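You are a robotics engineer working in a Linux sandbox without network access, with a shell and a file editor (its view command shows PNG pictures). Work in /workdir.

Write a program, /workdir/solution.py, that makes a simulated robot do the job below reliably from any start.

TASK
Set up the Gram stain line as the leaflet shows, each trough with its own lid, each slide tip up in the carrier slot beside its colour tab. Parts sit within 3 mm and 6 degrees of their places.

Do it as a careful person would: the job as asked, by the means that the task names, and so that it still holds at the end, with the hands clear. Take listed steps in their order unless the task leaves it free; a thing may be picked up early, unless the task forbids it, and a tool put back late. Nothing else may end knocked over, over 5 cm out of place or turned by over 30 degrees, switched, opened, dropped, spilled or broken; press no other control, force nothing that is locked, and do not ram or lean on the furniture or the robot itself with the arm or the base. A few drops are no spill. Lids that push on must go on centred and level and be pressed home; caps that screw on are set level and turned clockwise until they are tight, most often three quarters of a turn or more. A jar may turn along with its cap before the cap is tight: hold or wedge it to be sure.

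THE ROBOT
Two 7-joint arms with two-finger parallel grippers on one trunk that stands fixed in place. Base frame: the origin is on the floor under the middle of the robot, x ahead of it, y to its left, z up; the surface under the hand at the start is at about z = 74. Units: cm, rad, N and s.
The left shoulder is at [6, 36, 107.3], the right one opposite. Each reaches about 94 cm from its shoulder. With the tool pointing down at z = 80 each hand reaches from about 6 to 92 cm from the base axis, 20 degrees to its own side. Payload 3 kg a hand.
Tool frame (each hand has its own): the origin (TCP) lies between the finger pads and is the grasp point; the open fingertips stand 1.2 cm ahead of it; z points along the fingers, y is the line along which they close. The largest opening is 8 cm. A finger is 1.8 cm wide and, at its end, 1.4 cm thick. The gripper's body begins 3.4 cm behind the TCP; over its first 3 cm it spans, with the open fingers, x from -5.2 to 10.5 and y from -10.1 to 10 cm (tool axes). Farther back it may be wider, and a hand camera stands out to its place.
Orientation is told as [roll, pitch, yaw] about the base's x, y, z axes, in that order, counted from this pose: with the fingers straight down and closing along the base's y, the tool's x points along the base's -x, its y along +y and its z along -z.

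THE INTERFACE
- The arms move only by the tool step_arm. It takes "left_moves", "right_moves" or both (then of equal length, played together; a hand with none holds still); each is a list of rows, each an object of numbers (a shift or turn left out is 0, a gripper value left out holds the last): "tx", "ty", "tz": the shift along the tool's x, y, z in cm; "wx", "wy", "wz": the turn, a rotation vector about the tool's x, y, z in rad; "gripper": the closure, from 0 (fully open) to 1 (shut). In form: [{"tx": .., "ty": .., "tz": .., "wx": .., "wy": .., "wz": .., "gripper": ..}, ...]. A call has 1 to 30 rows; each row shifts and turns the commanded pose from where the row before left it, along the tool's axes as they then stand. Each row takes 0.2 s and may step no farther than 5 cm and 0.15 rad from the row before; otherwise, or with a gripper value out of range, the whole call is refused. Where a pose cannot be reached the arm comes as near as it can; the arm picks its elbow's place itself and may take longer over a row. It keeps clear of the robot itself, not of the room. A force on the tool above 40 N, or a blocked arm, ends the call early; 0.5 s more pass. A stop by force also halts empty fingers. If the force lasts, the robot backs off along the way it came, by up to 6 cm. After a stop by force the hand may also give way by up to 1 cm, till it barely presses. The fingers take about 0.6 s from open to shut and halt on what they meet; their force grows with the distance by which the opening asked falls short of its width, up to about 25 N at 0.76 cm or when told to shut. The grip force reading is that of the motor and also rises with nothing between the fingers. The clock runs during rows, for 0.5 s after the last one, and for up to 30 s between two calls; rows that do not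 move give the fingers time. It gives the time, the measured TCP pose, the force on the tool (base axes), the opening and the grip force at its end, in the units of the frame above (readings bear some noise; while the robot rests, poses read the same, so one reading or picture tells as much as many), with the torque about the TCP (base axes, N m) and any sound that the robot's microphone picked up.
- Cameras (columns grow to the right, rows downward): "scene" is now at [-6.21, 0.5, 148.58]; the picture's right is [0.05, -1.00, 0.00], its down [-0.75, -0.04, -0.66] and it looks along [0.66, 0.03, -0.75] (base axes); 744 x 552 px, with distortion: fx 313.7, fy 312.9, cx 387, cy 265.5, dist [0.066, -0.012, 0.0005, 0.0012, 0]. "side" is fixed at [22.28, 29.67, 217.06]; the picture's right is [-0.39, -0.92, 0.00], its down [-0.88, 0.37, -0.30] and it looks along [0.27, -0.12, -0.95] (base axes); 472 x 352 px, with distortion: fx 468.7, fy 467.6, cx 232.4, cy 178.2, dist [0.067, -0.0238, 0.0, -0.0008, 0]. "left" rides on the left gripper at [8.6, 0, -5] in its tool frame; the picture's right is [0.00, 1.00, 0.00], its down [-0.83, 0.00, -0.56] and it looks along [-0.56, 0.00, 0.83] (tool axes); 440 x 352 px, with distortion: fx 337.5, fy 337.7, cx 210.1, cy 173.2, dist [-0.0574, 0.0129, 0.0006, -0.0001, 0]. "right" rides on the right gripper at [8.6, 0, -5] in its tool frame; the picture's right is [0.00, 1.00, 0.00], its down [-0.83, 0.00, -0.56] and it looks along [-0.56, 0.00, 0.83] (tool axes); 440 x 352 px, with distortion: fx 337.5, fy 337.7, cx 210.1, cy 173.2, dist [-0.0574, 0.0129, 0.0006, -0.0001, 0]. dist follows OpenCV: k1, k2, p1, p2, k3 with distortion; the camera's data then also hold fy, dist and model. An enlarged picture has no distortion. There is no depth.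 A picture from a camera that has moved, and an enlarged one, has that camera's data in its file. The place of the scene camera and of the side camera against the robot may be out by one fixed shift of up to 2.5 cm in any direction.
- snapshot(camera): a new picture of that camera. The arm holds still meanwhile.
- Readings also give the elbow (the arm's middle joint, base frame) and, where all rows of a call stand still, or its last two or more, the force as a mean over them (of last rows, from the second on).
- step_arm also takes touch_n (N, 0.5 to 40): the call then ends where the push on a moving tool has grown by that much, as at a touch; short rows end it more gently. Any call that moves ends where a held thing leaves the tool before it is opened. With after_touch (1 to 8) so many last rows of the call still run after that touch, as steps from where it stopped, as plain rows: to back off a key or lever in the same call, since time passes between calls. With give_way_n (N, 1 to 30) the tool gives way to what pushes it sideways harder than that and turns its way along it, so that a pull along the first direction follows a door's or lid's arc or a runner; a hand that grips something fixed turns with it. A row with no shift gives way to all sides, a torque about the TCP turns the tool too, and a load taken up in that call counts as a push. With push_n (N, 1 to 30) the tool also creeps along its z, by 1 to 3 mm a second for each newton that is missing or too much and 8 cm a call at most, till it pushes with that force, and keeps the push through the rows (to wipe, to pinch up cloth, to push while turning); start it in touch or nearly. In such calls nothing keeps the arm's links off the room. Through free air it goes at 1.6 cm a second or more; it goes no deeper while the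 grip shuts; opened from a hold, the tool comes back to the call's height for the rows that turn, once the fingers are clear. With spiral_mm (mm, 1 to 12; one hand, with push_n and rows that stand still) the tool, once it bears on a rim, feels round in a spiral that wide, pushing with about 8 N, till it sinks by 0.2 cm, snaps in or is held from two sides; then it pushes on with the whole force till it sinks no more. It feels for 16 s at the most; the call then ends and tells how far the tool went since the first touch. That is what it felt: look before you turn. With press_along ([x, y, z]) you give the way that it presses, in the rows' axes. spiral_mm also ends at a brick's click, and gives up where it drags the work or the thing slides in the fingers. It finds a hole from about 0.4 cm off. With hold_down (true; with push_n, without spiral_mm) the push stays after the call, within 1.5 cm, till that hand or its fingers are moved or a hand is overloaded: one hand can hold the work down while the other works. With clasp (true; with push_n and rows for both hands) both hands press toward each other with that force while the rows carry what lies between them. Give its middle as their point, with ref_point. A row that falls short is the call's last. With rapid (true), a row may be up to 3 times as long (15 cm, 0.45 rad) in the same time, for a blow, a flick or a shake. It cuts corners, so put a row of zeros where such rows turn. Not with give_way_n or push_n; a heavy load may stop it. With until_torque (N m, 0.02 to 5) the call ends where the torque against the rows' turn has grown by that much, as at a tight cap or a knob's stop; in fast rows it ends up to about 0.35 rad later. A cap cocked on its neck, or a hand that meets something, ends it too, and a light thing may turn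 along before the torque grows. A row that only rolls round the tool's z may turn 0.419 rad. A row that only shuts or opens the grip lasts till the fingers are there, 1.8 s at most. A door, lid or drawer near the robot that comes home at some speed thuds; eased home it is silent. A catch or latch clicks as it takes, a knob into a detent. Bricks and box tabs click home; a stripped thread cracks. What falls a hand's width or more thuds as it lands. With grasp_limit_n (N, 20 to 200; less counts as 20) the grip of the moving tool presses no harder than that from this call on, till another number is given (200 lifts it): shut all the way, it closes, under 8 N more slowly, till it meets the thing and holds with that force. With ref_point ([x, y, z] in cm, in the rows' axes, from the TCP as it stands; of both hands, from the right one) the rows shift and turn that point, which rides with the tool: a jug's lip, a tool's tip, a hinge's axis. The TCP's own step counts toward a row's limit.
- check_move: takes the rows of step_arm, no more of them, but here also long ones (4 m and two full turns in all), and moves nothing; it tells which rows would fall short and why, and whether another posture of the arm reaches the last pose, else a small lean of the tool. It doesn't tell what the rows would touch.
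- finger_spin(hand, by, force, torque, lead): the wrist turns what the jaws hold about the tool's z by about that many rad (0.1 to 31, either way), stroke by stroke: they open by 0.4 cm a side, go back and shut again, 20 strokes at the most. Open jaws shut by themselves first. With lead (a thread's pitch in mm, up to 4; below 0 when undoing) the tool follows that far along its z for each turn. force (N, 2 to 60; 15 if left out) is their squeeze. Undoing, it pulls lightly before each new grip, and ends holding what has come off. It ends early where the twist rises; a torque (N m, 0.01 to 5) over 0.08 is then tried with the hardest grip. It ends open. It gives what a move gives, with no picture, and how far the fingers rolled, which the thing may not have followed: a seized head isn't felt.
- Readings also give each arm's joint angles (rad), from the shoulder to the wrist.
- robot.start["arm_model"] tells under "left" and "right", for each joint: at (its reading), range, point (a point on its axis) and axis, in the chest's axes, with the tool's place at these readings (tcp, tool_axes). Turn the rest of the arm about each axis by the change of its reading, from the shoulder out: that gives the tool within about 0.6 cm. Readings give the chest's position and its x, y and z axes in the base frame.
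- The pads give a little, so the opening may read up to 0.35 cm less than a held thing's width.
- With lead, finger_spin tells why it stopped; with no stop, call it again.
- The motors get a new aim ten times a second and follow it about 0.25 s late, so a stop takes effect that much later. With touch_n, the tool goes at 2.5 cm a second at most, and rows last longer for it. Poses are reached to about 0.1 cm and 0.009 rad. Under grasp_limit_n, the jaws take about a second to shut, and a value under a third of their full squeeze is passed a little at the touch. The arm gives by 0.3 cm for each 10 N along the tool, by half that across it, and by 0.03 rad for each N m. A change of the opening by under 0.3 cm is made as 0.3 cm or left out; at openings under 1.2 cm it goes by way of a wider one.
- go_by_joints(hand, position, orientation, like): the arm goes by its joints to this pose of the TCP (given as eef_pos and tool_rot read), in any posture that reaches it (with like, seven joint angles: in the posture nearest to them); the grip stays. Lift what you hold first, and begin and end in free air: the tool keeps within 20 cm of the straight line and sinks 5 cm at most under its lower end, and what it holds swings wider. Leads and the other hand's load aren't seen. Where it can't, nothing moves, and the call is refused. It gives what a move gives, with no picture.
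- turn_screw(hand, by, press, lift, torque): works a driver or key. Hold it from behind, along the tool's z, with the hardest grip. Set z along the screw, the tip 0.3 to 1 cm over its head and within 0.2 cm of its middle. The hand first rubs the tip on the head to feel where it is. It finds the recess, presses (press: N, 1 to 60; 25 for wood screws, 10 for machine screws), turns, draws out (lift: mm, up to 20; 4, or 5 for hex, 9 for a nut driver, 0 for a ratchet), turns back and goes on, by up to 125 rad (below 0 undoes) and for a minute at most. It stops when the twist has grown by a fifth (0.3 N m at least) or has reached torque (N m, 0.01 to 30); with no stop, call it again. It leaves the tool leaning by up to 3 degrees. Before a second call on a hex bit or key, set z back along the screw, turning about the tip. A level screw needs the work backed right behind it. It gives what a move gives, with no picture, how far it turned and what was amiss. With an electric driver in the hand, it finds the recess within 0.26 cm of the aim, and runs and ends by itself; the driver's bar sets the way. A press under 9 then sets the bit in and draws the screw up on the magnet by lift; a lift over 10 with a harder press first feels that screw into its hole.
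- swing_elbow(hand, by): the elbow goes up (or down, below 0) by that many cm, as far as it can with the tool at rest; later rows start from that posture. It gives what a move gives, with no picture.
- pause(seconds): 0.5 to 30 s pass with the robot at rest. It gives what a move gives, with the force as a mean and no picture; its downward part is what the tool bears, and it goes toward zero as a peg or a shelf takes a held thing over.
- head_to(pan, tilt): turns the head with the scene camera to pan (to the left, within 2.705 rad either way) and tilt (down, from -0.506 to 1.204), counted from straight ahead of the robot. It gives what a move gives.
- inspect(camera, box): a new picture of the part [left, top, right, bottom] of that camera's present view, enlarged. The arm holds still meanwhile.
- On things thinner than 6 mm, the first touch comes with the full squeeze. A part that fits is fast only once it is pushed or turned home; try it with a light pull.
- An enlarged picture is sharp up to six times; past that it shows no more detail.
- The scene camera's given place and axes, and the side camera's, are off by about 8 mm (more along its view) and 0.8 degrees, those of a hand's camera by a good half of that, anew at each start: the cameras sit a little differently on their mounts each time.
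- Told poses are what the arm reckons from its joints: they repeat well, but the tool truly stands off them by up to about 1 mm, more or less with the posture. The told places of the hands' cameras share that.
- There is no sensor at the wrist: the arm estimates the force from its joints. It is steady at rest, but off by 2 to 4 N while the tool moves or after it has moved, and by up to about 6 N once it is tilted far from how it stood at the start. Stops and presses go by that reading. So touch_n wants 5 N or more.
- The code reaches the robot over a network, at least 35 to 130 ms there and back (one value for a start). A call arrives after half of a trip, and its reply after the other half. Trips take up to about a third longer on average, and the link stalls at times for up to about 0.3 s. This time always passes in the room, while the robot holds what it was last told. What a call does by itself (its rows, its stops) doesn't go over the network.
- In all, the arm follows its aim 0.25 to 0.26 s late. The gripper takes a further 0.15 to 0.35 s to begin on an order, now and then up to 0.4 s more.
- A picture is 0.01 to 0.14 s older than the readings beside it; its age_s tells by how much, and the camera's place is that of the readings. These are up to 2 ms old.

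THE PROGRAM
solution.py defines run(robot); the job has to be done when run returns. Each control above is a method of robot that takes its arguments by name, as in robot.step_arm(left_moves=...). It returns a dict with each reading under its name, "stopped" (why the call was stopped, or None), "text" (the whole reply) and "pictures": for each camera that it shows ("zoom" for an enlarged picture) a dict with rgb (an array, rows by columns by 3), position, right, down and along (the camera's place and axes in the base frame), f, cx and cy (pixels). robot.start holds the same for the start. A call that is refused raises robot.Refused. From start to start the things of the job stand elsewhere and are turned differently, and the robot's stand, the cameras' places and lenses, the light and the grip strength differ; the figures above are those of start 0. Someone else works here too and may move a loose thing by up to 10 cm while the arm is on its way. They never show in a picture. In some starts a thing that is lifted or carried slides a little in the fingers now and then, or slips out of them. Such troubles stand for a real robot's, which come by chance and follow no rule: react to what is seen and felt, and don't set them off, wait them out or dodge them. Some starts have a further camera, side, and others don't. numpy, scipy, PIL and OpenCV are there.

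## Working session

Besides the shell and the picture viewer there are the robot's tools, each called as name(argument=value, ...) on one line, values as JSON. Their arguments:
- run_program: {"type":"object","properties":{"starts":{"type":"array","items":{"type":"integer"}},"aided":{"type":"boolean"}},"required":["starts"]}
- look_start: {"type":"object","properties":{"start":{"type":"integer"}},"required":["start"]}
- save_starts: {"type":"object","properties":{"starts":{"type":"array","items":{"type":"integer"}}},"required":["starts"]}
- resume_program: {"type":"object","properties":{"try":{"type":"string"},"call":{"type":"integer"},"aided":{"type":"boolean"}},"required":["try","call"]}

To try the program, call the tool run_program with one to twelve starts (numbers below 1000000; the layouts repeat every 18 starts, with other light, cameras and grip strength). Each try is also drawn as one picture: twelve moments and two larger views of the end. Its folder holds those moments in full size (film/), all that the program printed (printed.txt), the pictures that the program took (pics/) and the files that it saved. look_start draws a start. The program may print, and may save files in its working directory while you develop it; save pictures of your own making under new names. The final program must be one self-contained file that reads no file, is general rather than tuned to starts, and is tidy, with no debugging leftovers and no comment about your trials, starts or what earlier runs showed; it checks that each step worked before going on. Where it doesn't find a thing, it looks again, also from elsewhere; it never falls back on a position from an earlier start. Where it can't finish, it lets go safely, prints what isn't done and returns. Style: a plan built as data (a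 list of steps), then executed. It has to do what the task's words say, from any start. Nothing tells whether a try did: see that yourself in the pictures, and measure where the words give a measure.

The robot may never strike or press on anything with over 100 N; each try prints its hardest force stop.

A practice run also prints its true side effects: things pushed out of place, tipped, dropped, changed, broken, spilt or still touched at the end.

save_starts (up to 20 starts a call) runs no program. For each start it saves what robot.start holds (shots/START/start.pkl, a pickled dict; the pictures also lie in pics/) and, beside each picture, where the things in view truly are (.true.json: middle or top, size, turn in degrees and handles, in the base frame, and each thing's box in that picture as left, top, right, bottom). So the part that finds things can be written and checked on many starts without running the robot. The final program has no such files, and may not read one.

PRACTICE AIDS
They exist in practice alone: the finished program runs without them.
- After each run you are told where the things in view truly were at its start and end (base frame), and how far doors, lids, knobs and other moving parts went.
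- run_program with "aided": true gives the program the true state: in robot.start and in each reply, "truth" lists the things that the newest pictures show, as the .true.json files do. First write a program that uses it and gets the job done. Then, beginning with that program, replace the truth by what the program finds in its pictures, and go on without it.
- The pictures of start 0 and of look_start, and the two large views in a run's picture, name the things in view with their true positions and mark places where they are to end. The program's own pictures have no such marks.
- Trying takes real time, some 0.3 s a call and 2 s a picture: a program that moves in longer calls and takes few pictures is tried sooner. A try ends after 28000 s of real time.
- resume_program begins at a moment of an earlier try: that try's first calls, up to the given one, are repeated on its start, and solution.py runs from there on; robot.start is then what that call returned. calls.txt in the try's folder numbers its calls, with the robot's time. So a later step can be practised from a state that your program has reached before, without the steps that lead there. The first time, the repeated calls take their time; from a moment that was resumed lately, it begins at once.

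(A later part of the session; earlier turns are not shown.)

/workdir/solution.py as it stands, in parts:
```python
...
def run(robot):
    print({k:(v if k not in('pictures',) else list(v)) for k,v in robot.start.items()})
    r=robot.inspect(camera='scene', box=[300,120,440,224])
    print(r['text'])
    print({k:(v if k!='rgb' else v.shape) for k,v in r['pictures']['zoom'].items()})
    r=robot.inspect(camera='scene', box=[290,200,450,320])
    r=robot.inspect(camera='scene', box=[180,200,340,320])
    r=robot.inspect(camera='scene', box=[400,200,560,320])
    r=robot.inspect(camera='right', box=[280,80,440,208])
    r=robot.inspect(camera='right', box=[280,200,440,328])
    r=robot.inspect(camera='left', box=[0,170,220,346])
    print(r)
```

View /workdir/runs/002_start0/pics/001_zoom.png

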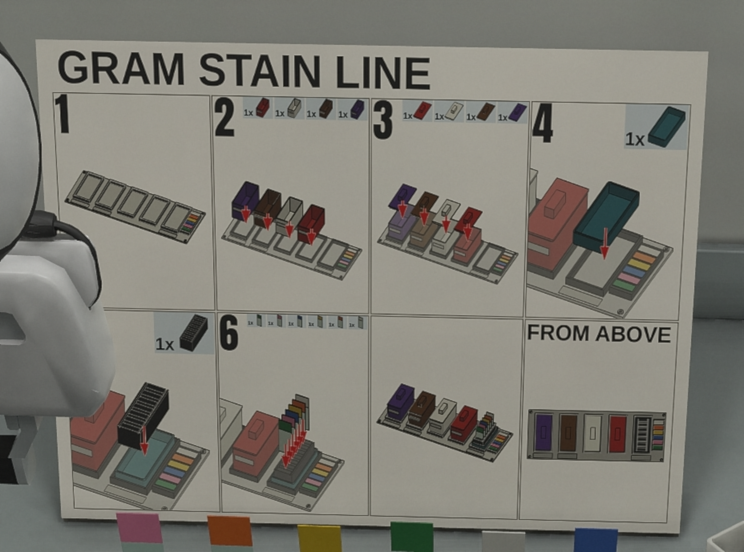

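View /workdir/runs/002_start0/pics/002_zoom.png

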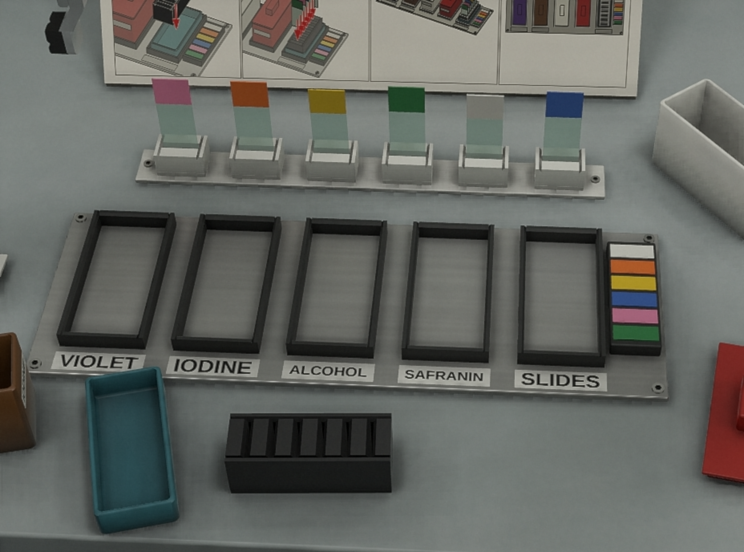

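View /workdir/runs/002_start0/film.png

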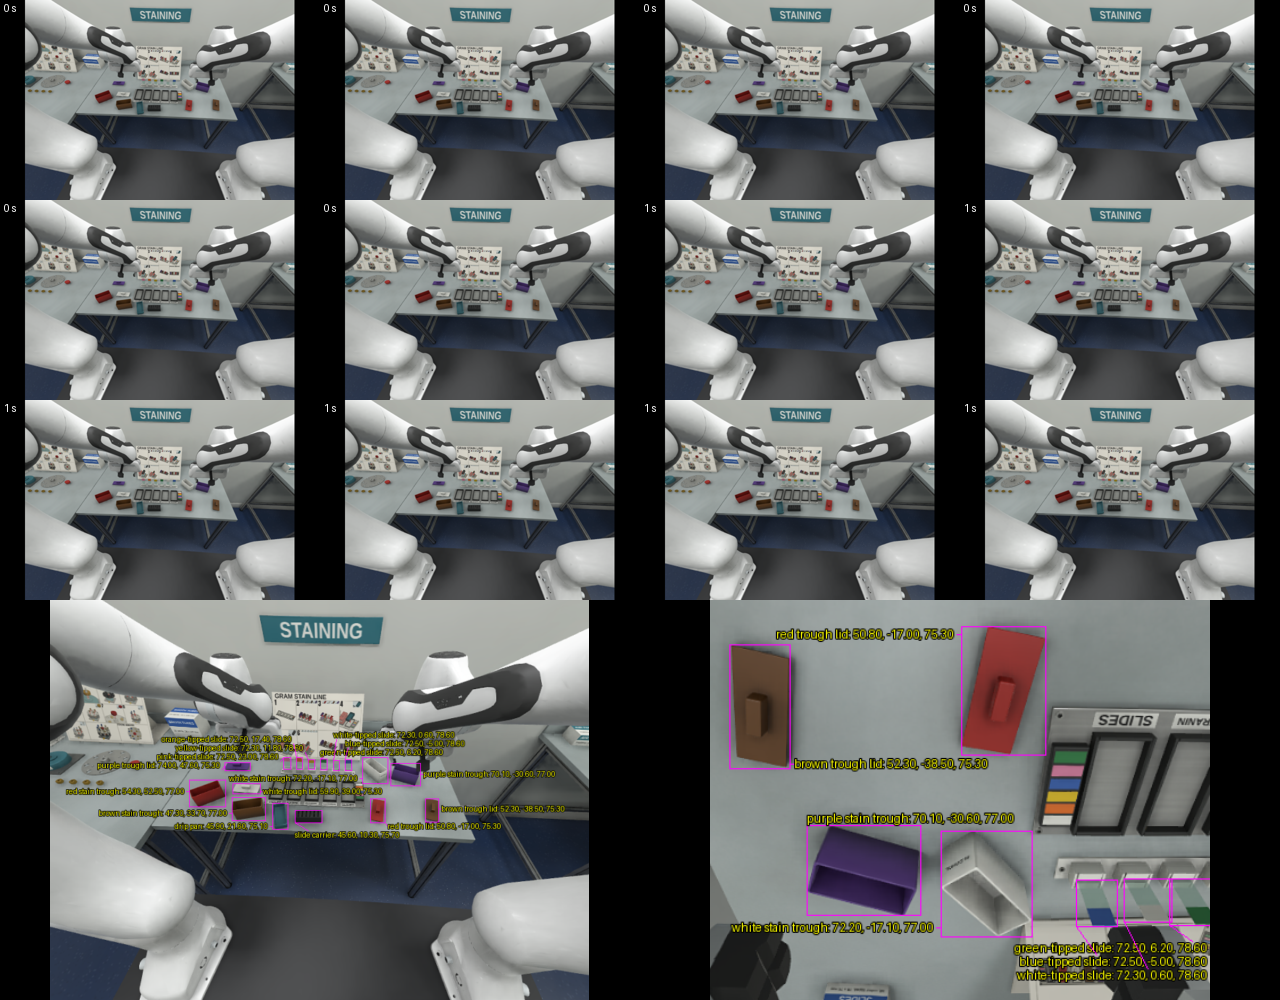

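```bash
cd /workdir; cat > mont.py <<'EOF'
import sys
from PIL import Image
def mont(files,out,cols,crop=None,scale=1):
    ims=[Image.open(f).convert('RGB') for f in files]
    if crop: ims=[i.crop(crop) for i in ims]
    if scale!=1: ims=[i.resize((int(i.width*scale),int(i.height*scale)),Image.LANCZOS) for i in ims]
    w=max(i.width for i in ims);h=max(i.height for i in ims)
    rows=(len(ims)+cols-1)//cols
    M=Image.new('RGB',(w*cols,h*rows))
    for k,i in enumerate(ims): M.paste(i,((k%cols)*w,(k//cols)*h))
    M.save(out)
if __name__=='__main__':
    mont(sys.argv[3:],sys.argv[1],int(sys.argv[2]))
EOF
mkdir -p tmp; python3 -c "
from mont import mont
mont([f'shots/{i}/pics/000_scene.png' for i in range(0,6)],'tmp/m0.png',2,(120,100,640,380),1.6)
mont([f'shots/{i}/pics/000_scene.png' for i in range(6,12)],'tmp/m1.png',2,(120,100,640,380),1.6)
mont([f'shots/{i}/pics/000_scene.png' for i in range(12,18)],'tmp/m2.png',2,(120,100,640,380),1.6)
"
python3 - <<'EOF'
import pickle,json
for i in range(18):
    s=pickle.load(open(f'/workdir/shots/{i}/start.pkl','rb'))
    t=json.load(open(f'/workdir/shots/{i}/pics/000_scene.true.json'))['things']
    print('---',i,s['left_eef_pos'],s['left_tool_rot'],s['right_eef_pos'],s['right_tool_rot'],s['chest position'],s['head pan, tilt'],list(s['pictures']), [ (k,p['rgb'].shape,p['f']) for k,p in s['pictures'].items()])
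    print('; '.join(f"{x['name'].replace(' trough','').replace('-tipped slide','')} {x['centre']} {x['yaw']:.0f}" for x in t), set(tuple(x['size']) for x in t))
EOF
```

```text
--- 0 [56.22, 28.13, 99.2] [0.0, 0.0, 0.0] [47.54, -21.64, 102.89] [-0.002, 0.002, 0.002] [-0.01, 0.02, 107.32] [0.049, 0.845] ['scene', 'right', 'left', 'side'] [('scene', (552, 744, 3), 313.7), ('right', (352, 440, 3), 337.5), ('left', (352, 440, 3), 337.5), ('side', (352, 472, 3), 468.7)]
purple stain [70.1, -30.6, 77.0] 160; purple lid [74.0, 47.6, 75.3] -179; brown stain [47.3, 33.7, 77.0] -166; brown lid [52.3, -38.5, 75.3] 76; white stain [72.2, -17.1, 77.0] -51; white lid [59.9, 39.0, 75.3] 178; red stain [54.3, 52.5, 77.0] 35; red lid [50.8, -17.0, 75.3] 80; drip pan [45.9, 21.6, 75.1] -75; slide carrier [45.6, 10.3, 75.7] -177; green [72.5, 6.2, 78.6] -90; pink [72.5, 23.0, 78.6] -90; blue [72.5, -5.0, 78.6] -90; yellow [72.3, 11.8, 78.6] -90; orange [72.5, 17.4, 78.6] -90; white [72.3, 0.6, 78.6] -90 {(2.6, 0.1, 7.6), (4.8, 10.8, 2.2), (3.6, 9.9, 3.4), (4.8, 10.8, 2.6), (4.8, 10.8, 6.0)}
--- 1 [48.07, 6.58, 98.43] [0.0, 0.0, 0.0] [48.92, -45.05, 105.78] [0.0, 0.0, 0.002] [-0.01, 0.02, 107.3] [-0.124, 0.813] ['scene', 'right', 'left', 'side'] [('scene', (552, 744, 3), 355.0), ('right', (352, 440, 3), 337.5), ('left', (352, 440, 3), 337.5), ('side', (352, 472, 3), 376.0)]
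purple stain [61.9, -39.5, 77.0] 87; purple lid [70.8, 36.0, 75.3] -86; brown stain [54.0, 20.4, 77.0] -74; brown lid [58.9, -55.7, 75.3] -89; white stain [76.2, -34.1, 77.0] -142; white lid [76.1, 21.7, 75.3] 66; red stain [52.1, 32.8, 77.0] -88; red lid [52.7, -31.7, 75.3] 92; drip pan [52.4, 2.0, 75.1] 165; slide carrier [51.1, -15.9, 75.7] 16; green [77.6, -8.8, 78.6] -90; pink [77.5, 8.0, 78.6] -90; blue [77.6, -20.0, 78.6] -90; yellow [77.3, -3.2, 78.6] -90; orange [77.5, 2.4, 78.6] -90; white [77.3, -14.4, 78.6] -90 {(2.6, 0.1, 7.6), (4.8, 10.8, 2.2), (3.6, 9.9, 3.4), (4.8, 10.8, 2.6), (4.8, 10.8, 6.0)}
--- 2 [67.24, 19.0, 99.15] [0.0, 0.0, 0.0] [48.06, -28.59, 102.78] [0.0, 0.0, -0.001] [0.0, -0.03, 107.3] [0.038, 0.841] ['scene', 'right', 'left', 'side'] [('scene', (552, 744, 3), 377.9), ('right', (352, 440, 3), 337.5), ('left', (352, 440, 3), 337.5), ('side', (352, 472, 3), 383.6)]
purple stain [76.1, -40.7, 77.0] -20; purple lid [69.9, 35.4, 75.3] 86; brown stain [53.2, 25.0, 77.0] -94; brown lid [58.2, -43.9, 75.3] -114; white stain [61.9, -31.2, 77.0] -106; white lid [68.9, 26.5, 75.3] -86; red stain [48.7, 39.8, 77.0] 132; red lid [47.5, -28.5, 75.3] 37; drip pan [46.1, 3.1, 75.1] 167; slide carrier [44.8, -13.2, 75.7] -1; green [72.5, -3.8, 78.6] -90; pink [72.5, 13.0, 78.6] -90; blue [72.5, -15.0, 78.6] -90; yellow [72.3, 1.8, 78.6] -90; orange [72.5, 7.4, 78.6] -90; white [72.3, -9.4, 78.6] -90 {(2.6, 0.1, 7.6), (4.8, 10.8, 2.2), (3.6, 9.9, 3.4), (4.8, 10.8, 2.6), (4.8, 10.8, 6.0)}
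--- 3 [61.13, 2.69, 101.9] [0.0, 0.0, 0.001] [41.2, -38.22, 104.05] [0.002, -0.002, 0.002] [-0.02, 0.0, 107.29] [-0.094, 0.885] ['scene', 'right', 'left', 'side'] [('scene', (552, 744, 3), 335.9), ('right', (352, 440, 3), 337.5), ('left', (352, 440, 3), 337.5), ('side', (352, 472, 3), 298.6)]
purple stain [67.3, -43.8, 77.0] -139; purple lid [73.4, 23.8, 75.3] 180; brown stain [43.8, 20.3, 77.0] -86; brown lid [51.6, -45.8, 75.3] -142; white stain [64.8, -31.1, 77.0] -88; white lid [61.6, 18.9, 75.3] -83; red stain [53.3, 31.4, 77.0] -34; red lid [50.8, -29.9, 75.3] -82; drip pan [39.6, 6.8, 75.1] -1; slide carrier [40.9, -18.1, 75.7] -33; green [67.6, -8.8, 78.6] -90; pink [67.5, 8.0, 78.6] -90; blue [67.6, -20.0, 78.6] -90; yellow [67.3, -3.2, 78.6] -90; orange [67.5, 2.4, 78.6] -90; white [67.3, -14.4, 78.6] -90 {(2.6, 0.1, 7.6), (4.8, 10.8, 2.2), (3.6, 9.9, 3.4), (4.8, 10.8, 2.6), (4.8, 10.8, 6.0)}
--- 4 [40.64, 5.67, 106.65] [0.0, 0.0, 0.0] [43.99, -41.28, 104.12] [0.0, 0.0, 0.002] [-0.01, -0.01, 107.31] [-0.031, 0.859] ['scene', 'right', 'left', 'side'] [('scene', (552, 744, 3), 291.4), ('right', (352, 440, 3), 337.5), ('left', (352, 440, 3), 337.5), ('side', (352, 472, 3), 425.8)]
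purple stain [69.7, -44.6, 77.0] -105; purple lid [60.8, 35.0, 75.3] 14; brown stain [48.2, 17.7, 77.0] -27; brown lid [52.2, -42.5, 75.3] -94; white stain [68.2, -33.0, 77.0] -91; white lid [69.5, 18.4, 75.3] -86; red stain [48.0, 31.2, 77.0] -179; red lid [52.0, -32.7, 75.3] -95; drip pan [46.1, 3.1, 75.1] 104; slide carrier [47.0, -22.4, 75.7] -5; green [72.6, -8.8, 78.6] -90; pink [72.5, 8.0, 78.6] -90; blue [72.6, -20.0, 78.6] -90; yellow [72.3, -3.2, 78.6] -90; orange [72.5, 2.4, 78.6] -90; white [72.3, -14.4, 78.6] -90 {(2.6, 0.1, 7.6), (4.8, 10.8, 2.2), (3.6, 9.9, 3.4), (4.8, 10.8, 2.6), (4.8, 10.8, 6.0)}
--- 5 [48.11, 5.99, 104.49] [0.002, 0.0, -0.002] [45.14, -28.89, 103.04] [0.0, 0.0, 0.002] [0.0, 0.02, 107.32] [-0.035, 0.824] ['scene', 'right', 'left', 'side'] [('scene', (552, 744, 3), 358.5), ('right', (352, 440, 3), 337.5), ('left', (352, 440, 3), 337.5), ('side', (352, 472, 3), 318.8)]
purple stain [75.6, -47.7, 77.0] -104; purple lid [81.9, 39.9, 75.3] -57; brown stain [54.2, 24.9, 77.0] 51; brown lid [57.5, -47.9, 75.3] -1; white stain [71.5, -36.1, 77.0] -77; white lid [72.5, 20.6, 75.3] -103; red stain [56.5, 42.3, 77.0] -35; red lid [51.2, -33.3, 75.3] -159; drip pan [50.9, 10.4, 75.1] 15; slide carrier [51.9, -7.6, 75.7] 1; green [77.6, -8.8, 78.6] -90; pink [77.5, 8.0, 78.6] -90; blue [77.6, -20.0, 78.6] -90; yellow [77.3, -3.2, 78.6] -90; orange [77.5, 2.4, 78.6] -90; white [77.3, -14.4, 78.6] -90 {(2.6, 0.1, 7.6), (4.8, 10.8, 2.2), (3.6, 9.9, 3.4), (4.8, 10.8, 2.6), (4.8, 10.8, 6.0)}
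--- 6 [60.28, 23.96, 104.45] [0.0, 0.0, 0.0] [50.18, -24.89, 105.91] [0.0, 0.0, 0.002] [0.01, 0.02, 107.3] [0.086, 0.791] ['scene', 'right', 'left', 'side'] [('scene', (552, 744, 3), 388.1), ('right', (352, 440, 3), 337.5), ('left', (352, 440, 3), 337.5), ('side', (352, 472, 3), 468.7)]
purple stain [78.1, -32.7, 77.0] 65; purple lid [84.1, 47.6, 75.3] 116; brown stain [59.0, 34.4, 77.0] -82; brown lid [62.3, -28.6, 75.3] -87; white stain [76.9, -21.2, 77.0] -74; white lid [81.4, 34.5, 75.3] 33; red stain [60.5, 45.8, 77.0] -180; red lid [58.8, -19.0, 75.3] -118; drip pan [54.2, 14.7, 75.1] 0; slide carrier [55.7, -3.5, 75.7] 7; green [82.5, 6.2, 78.6] -90; pink [82.5, 23.0, 78.6] -90; blue [82.5, -5.0, 78.6] -90; yellow [82.2, 11.8, 78.6] -90; orange [82.5, 17.4, 78.6] -90; white [82.3, 0.6, 78.6] -90 {(2.6, 0.1, 7.6), (4.8, 10.8, 2.2), (3.6, 9.9, 3.4), (4.8, 10.8, 2.6), (4.8, 10.8, 6.0)}
--- 7 [63.6, 13.71, 106.86] [0.0, 0.0, 0.002] [54.6, -39.06, 106.29] [0.0, 0.0, 0.0] [0.01, -0.0, 107.3] [0.047, 0.923] ['scene', 'right', 'left', 'side'] [('scene', (552, 744, 3), 344.2), ('right', (352, 440, 3), 337.5), ('left', (352, 440, 3), 337.5), ('side', (352, 472, 3), 407.2)]
purple stain [65.0, -38.9, 77.0] 120; purple lid [51.6, 42.8, 75.3] -7; brown stain [47.2, 29.6, 77.0] -82; brown lid [42.0, -39.9, 75.3] 136; white stain [57.6, -23.7, 77.0] -96; white lid [60.5, 29.5, 75.3] 62; red stain [37.1, 43.2, 77.0] -88; red lid [38.4, -25.9, 75.3] 156; drip pan [37.0, 6.4, 75.1] 176; slide carrier [36.3, -12.6, 75.7] 70; green [62.5, 1.2, 78.6] -90; pink [62.5, 18.0, 78.6] -90; blue [62.6, -10.0, 78.6] -90; yellow [62.2, 6.8, 78.6] -90; orange [62.5, 12.4, 78.6] -90; white [62.3, -4.4, 78.6] -90 {(2.6, 0.1, 7.6), (4.8, 10.8, 2.2), (3.6, 9.9, 3.4), (4.8, 10.8, 2.6), (4.8, 10.8, 6.0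)}
--- 8 [40.71, 5.45, 104.86] [0.002, -0.005, 0.0] [48.35, -34.56, 107.06] [0.0, 0.002, -0.002] [-0.01, 0.0, 107.26] [0.019, 0.988] ['scene', 'right', 'left', 'side'] [('scene', (552, 744, 3), 360.7), ('right', (352, 440, 3), 337.5), ('left', (352, 440, 3), 337.5), ('side', (352, 472, 3), 468.7)]
purple stain [50.4, -41.2, 77.0] -45; purple lid [58.2, 39.2, 75.3] 50; brown stain [28.6, 28.8, 77.0] 32; brown lid [37.1, -41.1, 75.3] -5; white stain [47.4, -28.8, 77.0] -98; white lid [48.8, 27.9, 75.3] -105; red stain [30.6, 39.7, 77.0] -80; red lid [27.8, -28.9, 75.3] 124; drip pan [25.7, -1.2, 75.1] -51; slide carrier [27.1, -13.8, 75.7] 10; green [52.5, -3.8, 78.6] -90; pink [52.5, 13.0, 78.6] -90; blue [52.5, -15.0, 78.6] -90; yellow [52.3, 1.8, 78.6] -90; orange [52.5, 7.4, 78.6] -90; white [52.3, -9.4, 78.6] -90 {(2.6, 0.1, 7.6), (4.8, 10.8, 2.2), (3.6, 9.9, 3.4), (4.8, 10.8, 2.6), (4.8, 10.8, 6.0)}
--- 9 [51.95, 16.83, 100.4] [0.0, -0.001, 0.0] [54.07, -27.09, 102.55] [0.0, -0.002, 0.0] [0.01, -0.0, 107.31] [0.175, 0.867] ['scene', 'right', 'left', 'side'] [('scene', (552, 744, 3), 300.1), ('right', (352, 440, 3), 337.5), ('left', (352, 440, 3), 337.5), ('side', (352, 472, 3), 468.7)]
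purple stain [68.6, -29.0, 77.0] -65; purple lid [60.0, 49.5, 75.3] -80; brown stain [47.6, 34.9, 77.0] -91; brown lid [51.3, -25.6, 75.3] 50; white stain [71.1, -16.3, 77.0] -20; white lid [75.2, 34.6, 75.3] -84; red stain [47.0, 46.1, 77.0] -30; red lid [50.8, -15.9, 75.3] 95; drip pan [46.0, 22.5, 75.1] -121; slide carrier [48.2, -0.3, 75.7] -17; green [72.5, 6.2, 78.6] -90; pink [72.5, 23.0, 78.6] -90; blue [72.5, -5.0, 78.6] -90; yellow [72.2, 11.8, 78.6] -90; orange [72.5, 17.4, 78.6] -90; white [72.3, 0.6, 78.6] -90 {(2.6, 0.1, 7.6), (4.8, 10.8, 2.2), (3.6, 9.9, 3.4), (4.8, 10.8, 2.6), (4.8, 10.8, 6.0)}
--- 10 [42.86, 56.13, 106.74] [0.0, 0.0, 0.002] [51.55, -40.06, 107.83] [0.0, 0.0, 0.0] [-0.0, 0.01, 107.29] [0.002, 0.833] ['scene', 'right', 'left', 'side'] [('scene', (552, 744, 3), 312.2), ('right', (352, 440, 3), 337.5), ('left', (352, 440, 3), 337.5), ('side', (352, 472, 3), 290.1)]
purple stain [61.0, -47.0, 77.0] -117; purple lid [67.9, 34.7, 75.3] 155; brown stain [50.5, 22.8, 77.0] -89; brown lid [49.3, -45.2, 75.3] 167; white stain [70.7, -33.4, 77.0] 12; white lid [78.2, 16.6, 75.3] -94; red stain [54.2, 41.2, 77.0] -138; red lid [49.7, -28.8, 75.3] 47; drip pan [47.5, 4.0, 75.1] -18; slide carrier [47.7, -15.2, 75.7] -177; green [72.5, -8.8, 78.6] -90; pink [72.5, 8.0, 78.6] -90; blue [72.5, -20.0, 78.6] -90; yellow [72.3, -3.2, 78.6] -90; orange [72.5, 2.4, 78.6] -90; white [72.3, -14.4, 78.6] -90 {(2.6, 0.1, 7.6), (4.8, 10.8, 2.2), (3.6, 9.9, 3.4), (4.8, 10.8, 2.6), (4.8, 10.8, 6.0)}
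--- 11 [54.69, 11.17, 101.72] [0.0, 0.0, 0.002] [57.15, -28.07, 106.05] [0.0, 0.0, 0.0] [-0.01, 0.0, 107.32] [-0.009, 0.852] ['scene', 'right', 'left', 'side'] [('scene', (552, 744, 3), 342.9), ('right', (352, 440, 3), 337.5), ('left', (352, 440, 3), 337.5), ('side', (352, 472, 3), 372.4)]
purple stain [70.9, -35.1, 77.0] 98; purple lid [79.9, 32.5, 75.3] -50; brown stain [52.0, 26.5, 77.0] -89; brown lid [54.0, -36.2, 75.3] -55; white stain [69.5, -25.5, 77.0] 121; white lid [65.7, 27.3, 75.3] -109; red stain [52.2, 37.2, 77.0] 45; red lid [48.3, -24.0, 75.3] -106; drip pan [46.0, 15.8, 75.1] 163; slide carrier [45.9, -4.4, 75.7] 163; green [72.5, -3.8, 78.6] -90; pink [72.5, 13.0, 78.6] -90; blue [72.6, -15.0, 78.6] -90; yellow [72.3, 1.8, 78.6] -90; orange [72.5, 7.4, 78.6] -90; white [72.3, -9.4, 78.6] -90 {(2.6, 0.1, 7.6), (4.8, 10.8, 2.2), (3.6, 9.9, 3.4), (4.8, 10.8, 2.6), (4.8, 10.8, 6.0)}
--- 12 [48.25, 5.2, 99.3] [0.003, -0.002, 0.0] [45.24, -42.49, 101.28] [0.0, 0.0, 0.0] [-0.0, 0.01, 107.29] [-0.124, 0.848] ['scene', 'right', 'left', 'side'] [('scene', (552, 744, 3), 339.7), ('right', (352, 440, 3), 337.5), ('left', (352, 440, 3), 337.5), ('side', (352, 472, 3), 271.8)]
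purple stain [68.6, -50.7, 77.0] 3; purple lid [78.1, 32.2, 75.3] 60; brown stain [49.7, 19.4, 77.0] 98; brown lid [51.5, -52.2, 75.3] -140; white stain [65.6, -34.7, 77.0] 38; white lid [69.3, 17.9, 75.3] 60; red stain [52.3, 36.6, 77.0] 158; red lid [52.2, -33.1, 75.3] 81; drip pan [47.8, 1.1, 75.1] 165; slide carrier [44.2, -13.5, 75.7] 0; green [72.6, -8.8, 78.6] -90; pink [72.5, 8.0, 78.6] -90; blue [72.6, -20.0, 78.6] -90; yellow [72.3, -3.2, 78.6] -90; orange [72.5, 2.4, 78.6] -90; white [72.3, -14.4, 78.6] -90 {(2.6, 0.1, 7.6), (4.8, 10.8, 2.2), (3.6, 9.9, 3.4), (4.8, 10.8, 2.6), (4.8, 10.8, 6.0)}
--- 13 [64.25, 18.64, 100.33] [0.002, 0.002, 0.0] [51.76, -30.42, 102.12] [0.002, 0.002, 0.0] [0.01, 0.0, 107.31] [-0.028, 0.827] ['scene', 'right', 'left', 'side'] [('scene', (552, 744, 3), 350.7), ('right', (352, 440, 3), 337.5), ('left', (352, 440, 3), 337.5), ('side', (352, 472, 3), 436.5)]
purple stain [77.4, -46.1, 77.0] 130; purple lid [77.0, 30.7, 75.3] -158; brown stain [53.2, 23.5, 77.0] 114; brown lid [63.5, -39.0, 75.3] -172; white stain [76.2, -31.6, 77.0] -30; white lid [76.2, 19.1, 75.3] 73; red stain [56.2, 40.1, 77.0] -107; red lid [50.8, -28.5, 75.3] -131; drip pan [50.6, 10.5, 75.1] 82; slide carrier [50.9, -5.1, 75.7] 159; green [77.5, -8.8, 78.6] -90; pink [77.5, 8.0, 78.6] -90; blue [77.5, -20.0, 78.6] -90; yellow [77.3, -3.2, 78.6] -90; orange [77.5, 2.4, 78.6] -90; white [77.3, -14.4, 78.6] -90 {(2.6, 0.1, 7.6), (4.8, 10.8, 2.2), (3.6, 9.9, 3.4), (4.8, 10.8, 2.6), (4.8, 10.8, 6.0)}
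--- 14 [61.18, 19.01, 104.68] [0.0, 0.0, 0.0] [64.53, -22.86, 101.95] [0.0, 0.0, 0.0] [-0.02, 0.01, 107.29] [0.112, 0.859] ['scene', 'right', 'left', 'side'] [('scene', (552, 744, 3), 295.2), ('right', (352, 440, 3), 337.5), ('left', (352, 440, 3), 337.5), ('side', (352, 472, 3), 299.4)]
purple stain [67.8, -34.9, 77.0] -55; purple lid [72.6, 51.6, 75.3] 76; brown stain [51.0, 35.3, 77.0] -101; brown lid [52.0, -28.9, 75.3] -79; white stain [66.6, -17.2, 77.0] -80; white lid [66.5, 36.4, 75.3] 73; red stain [53.5, 50.7, 77.0] -96; red lid [45.6, -16.3, 75.3] 169; drip pan [45.9, 23.1, 75.1] -174; slide carrier [45.9, 2.5, 75.7] -60; green [72.5, 6.2, 78.6] -90; pink [72.5, 23.0, 78.6] -90; blue [72.5, -5.0, 78.6] -90; yellow [72.2, 11.8, 78.6] -90; orange [72.5, 17.4, 78.6] -90; white [72.3, 0.6, 78.6] -90 {(2.6, 0.1, 7.6), (4.8, 10.8, 2.2), (3.6, 9.9, 3.4), (4.8, 10.8, 2.6), (4.8, 10.8, 6.0)}
--- 15 [51.53, 9.87, 101.34] [0.0, 0.0, 0.002] [47.79, -31.19, 108.41] [0.0, 0.002, 0.0] [-0.0, -0.0, 107.3] [0.054, 0.909] ['scene', 'right', 'left', 'side'] [('scene', (552, 744, 3), 379.2), ('right', (352, 440, 3), 337.5), ('left', (352, 440, 3), 337.5), ('side', (352, 472, 3), 381.5)]
purple stain [59.4, -36.3, 77.0] -103; purple lid [52.9, 47.0, 75.3] -38; brown stain [42.5, 36.1, 77.0] -79; brown lid [43.9, -42.0, 75.3] -122; white stain [56.7, -26.6, 77.0] -67; white lid [57.6, 34.1, 75.3] -117; red stain [39.8, 48.2, 77.0] -32; red lid [40.0, -24.6, 75.3] 18; drip pan [36.3, 16.2, 75.1] -21; slide carrier [38.0, -9.0, 75.7] 24; green [62.5, 1.2, 78.6] -90; pink [62.5, 18.0, 78.6] -90; blue [62.6, -10.0, 78.6] -90; yellow [62.2, 6.8, 78.6] -90; orange [62.5, 12.4, 78.6] -90; white [62.3, -4.4, 78.6] -90 {(2.6, 0.1, 7.6), (4.8, 10.8, 2.2), (3.6, 9.9, 3.4), (4.8, 10.8, 2.6), (4.8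, 10.8, 6.0)}
--- 16 [61.56, 11.81, 101.6] [0.0, 0.0, 0.0] [51.78, -37.08, 107.01] [0.0, 0.0, 0.0] [-0.0, -0.0, 107.3] [-0.112, 0.883] ['scene', 'right', 'left', 'side'] [('scene', (552, 744, 3), 312.2), ('right', (352, 440, 3), 337.5), ('left', (352, 440, 3), 337.5), ('side', (352, 472, 3), 448.5)]
purple stain [65.2, -50.8, 77.0] 109; purple lid [62.8, 36.1, 75.3] -34; brown stain [42.4, 20.5, 77.0] 156; brown lid [44.9, -51.5, 75.3] -67; white stain [59.0, -37.6, 77.0] 166; white lid [60.4, 21.6, 75.3] 90; red stain [44.7, 36.1, 77.0] 67; red lid [45.1, -33.7, 75.3] -96; drip pan [40.7, 5.9, 75.1] 10; slide carrier [42.7, -17.0, 75.7] 1; green [67.5, -8.8, 78.6] -90; pink [67.5, 8.0, 78.6] -90; blue [67.5, -20.0, 78.6] -90; yellow [67.3, -3.2, 78.6] -90; orange [67.5, 2.4, 78.6] -90; white [67.3, -14.4, 78.6] -90 {(2.6, 0.1, 7.6), (4.8, 10.8, 2.2), (3.6, 9.9, 3.4), (4.8, 10.8, 2.6), (4.8, 10.8, 6.0)}
--- 17 [66.99, 16.28, 103.1] [0.0, -0.002, 0.002] [61.99, -29.41, 98.08] [0.0, 0.0, 0.002] [-0.0, -0.01, 107.3] [0.047, 0.843] ['scene', 'right', 'left', 'side'] [('scene', (552, 744, 3), 316.0), ('right', (352, 440, 3), 337.5), ('left', (352, 440, 3), 337.5), ('side', (352, 472, 3), 333.5)]
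purple stain [59.6, -43.0, 77.0] -170; purple lid [72.3, 43.6, 75.3] 118; brown stain [49.8, 30.3, 77.0] -122; brown lid [48.4, -34.0, 75.3] -107; white stain [66.2, -25.1, 77.0] -120; white lid [74.8, 31.4, 75.3] -94; red stain [54.1, 45.7, 77.0] 144; red lid [48.8, -21.0, 75.3] -76; drip pan [45.9, 16.6, 75.1] -75; slide carrier [45.1, -3.6, 75.7] -11; green [72.5, 1.2, 78.6] -90; pink [72.5, 18.0, 78.6] -90; blue [72.6, -10.0, 78.6] -90; yellow [72.2, 6.8, 78.6] -90; orange [72.5, 12.4, 78.6] -90; white [72.3, -4.4, 78.6] -90 {(2.6, 0.1, 7.6), (4.8, 10.8, 2.2), (3.6, 9.9, 3.4), (4.8, 10.8, 2.6), (4.8, 10.8, 6.0)}
```

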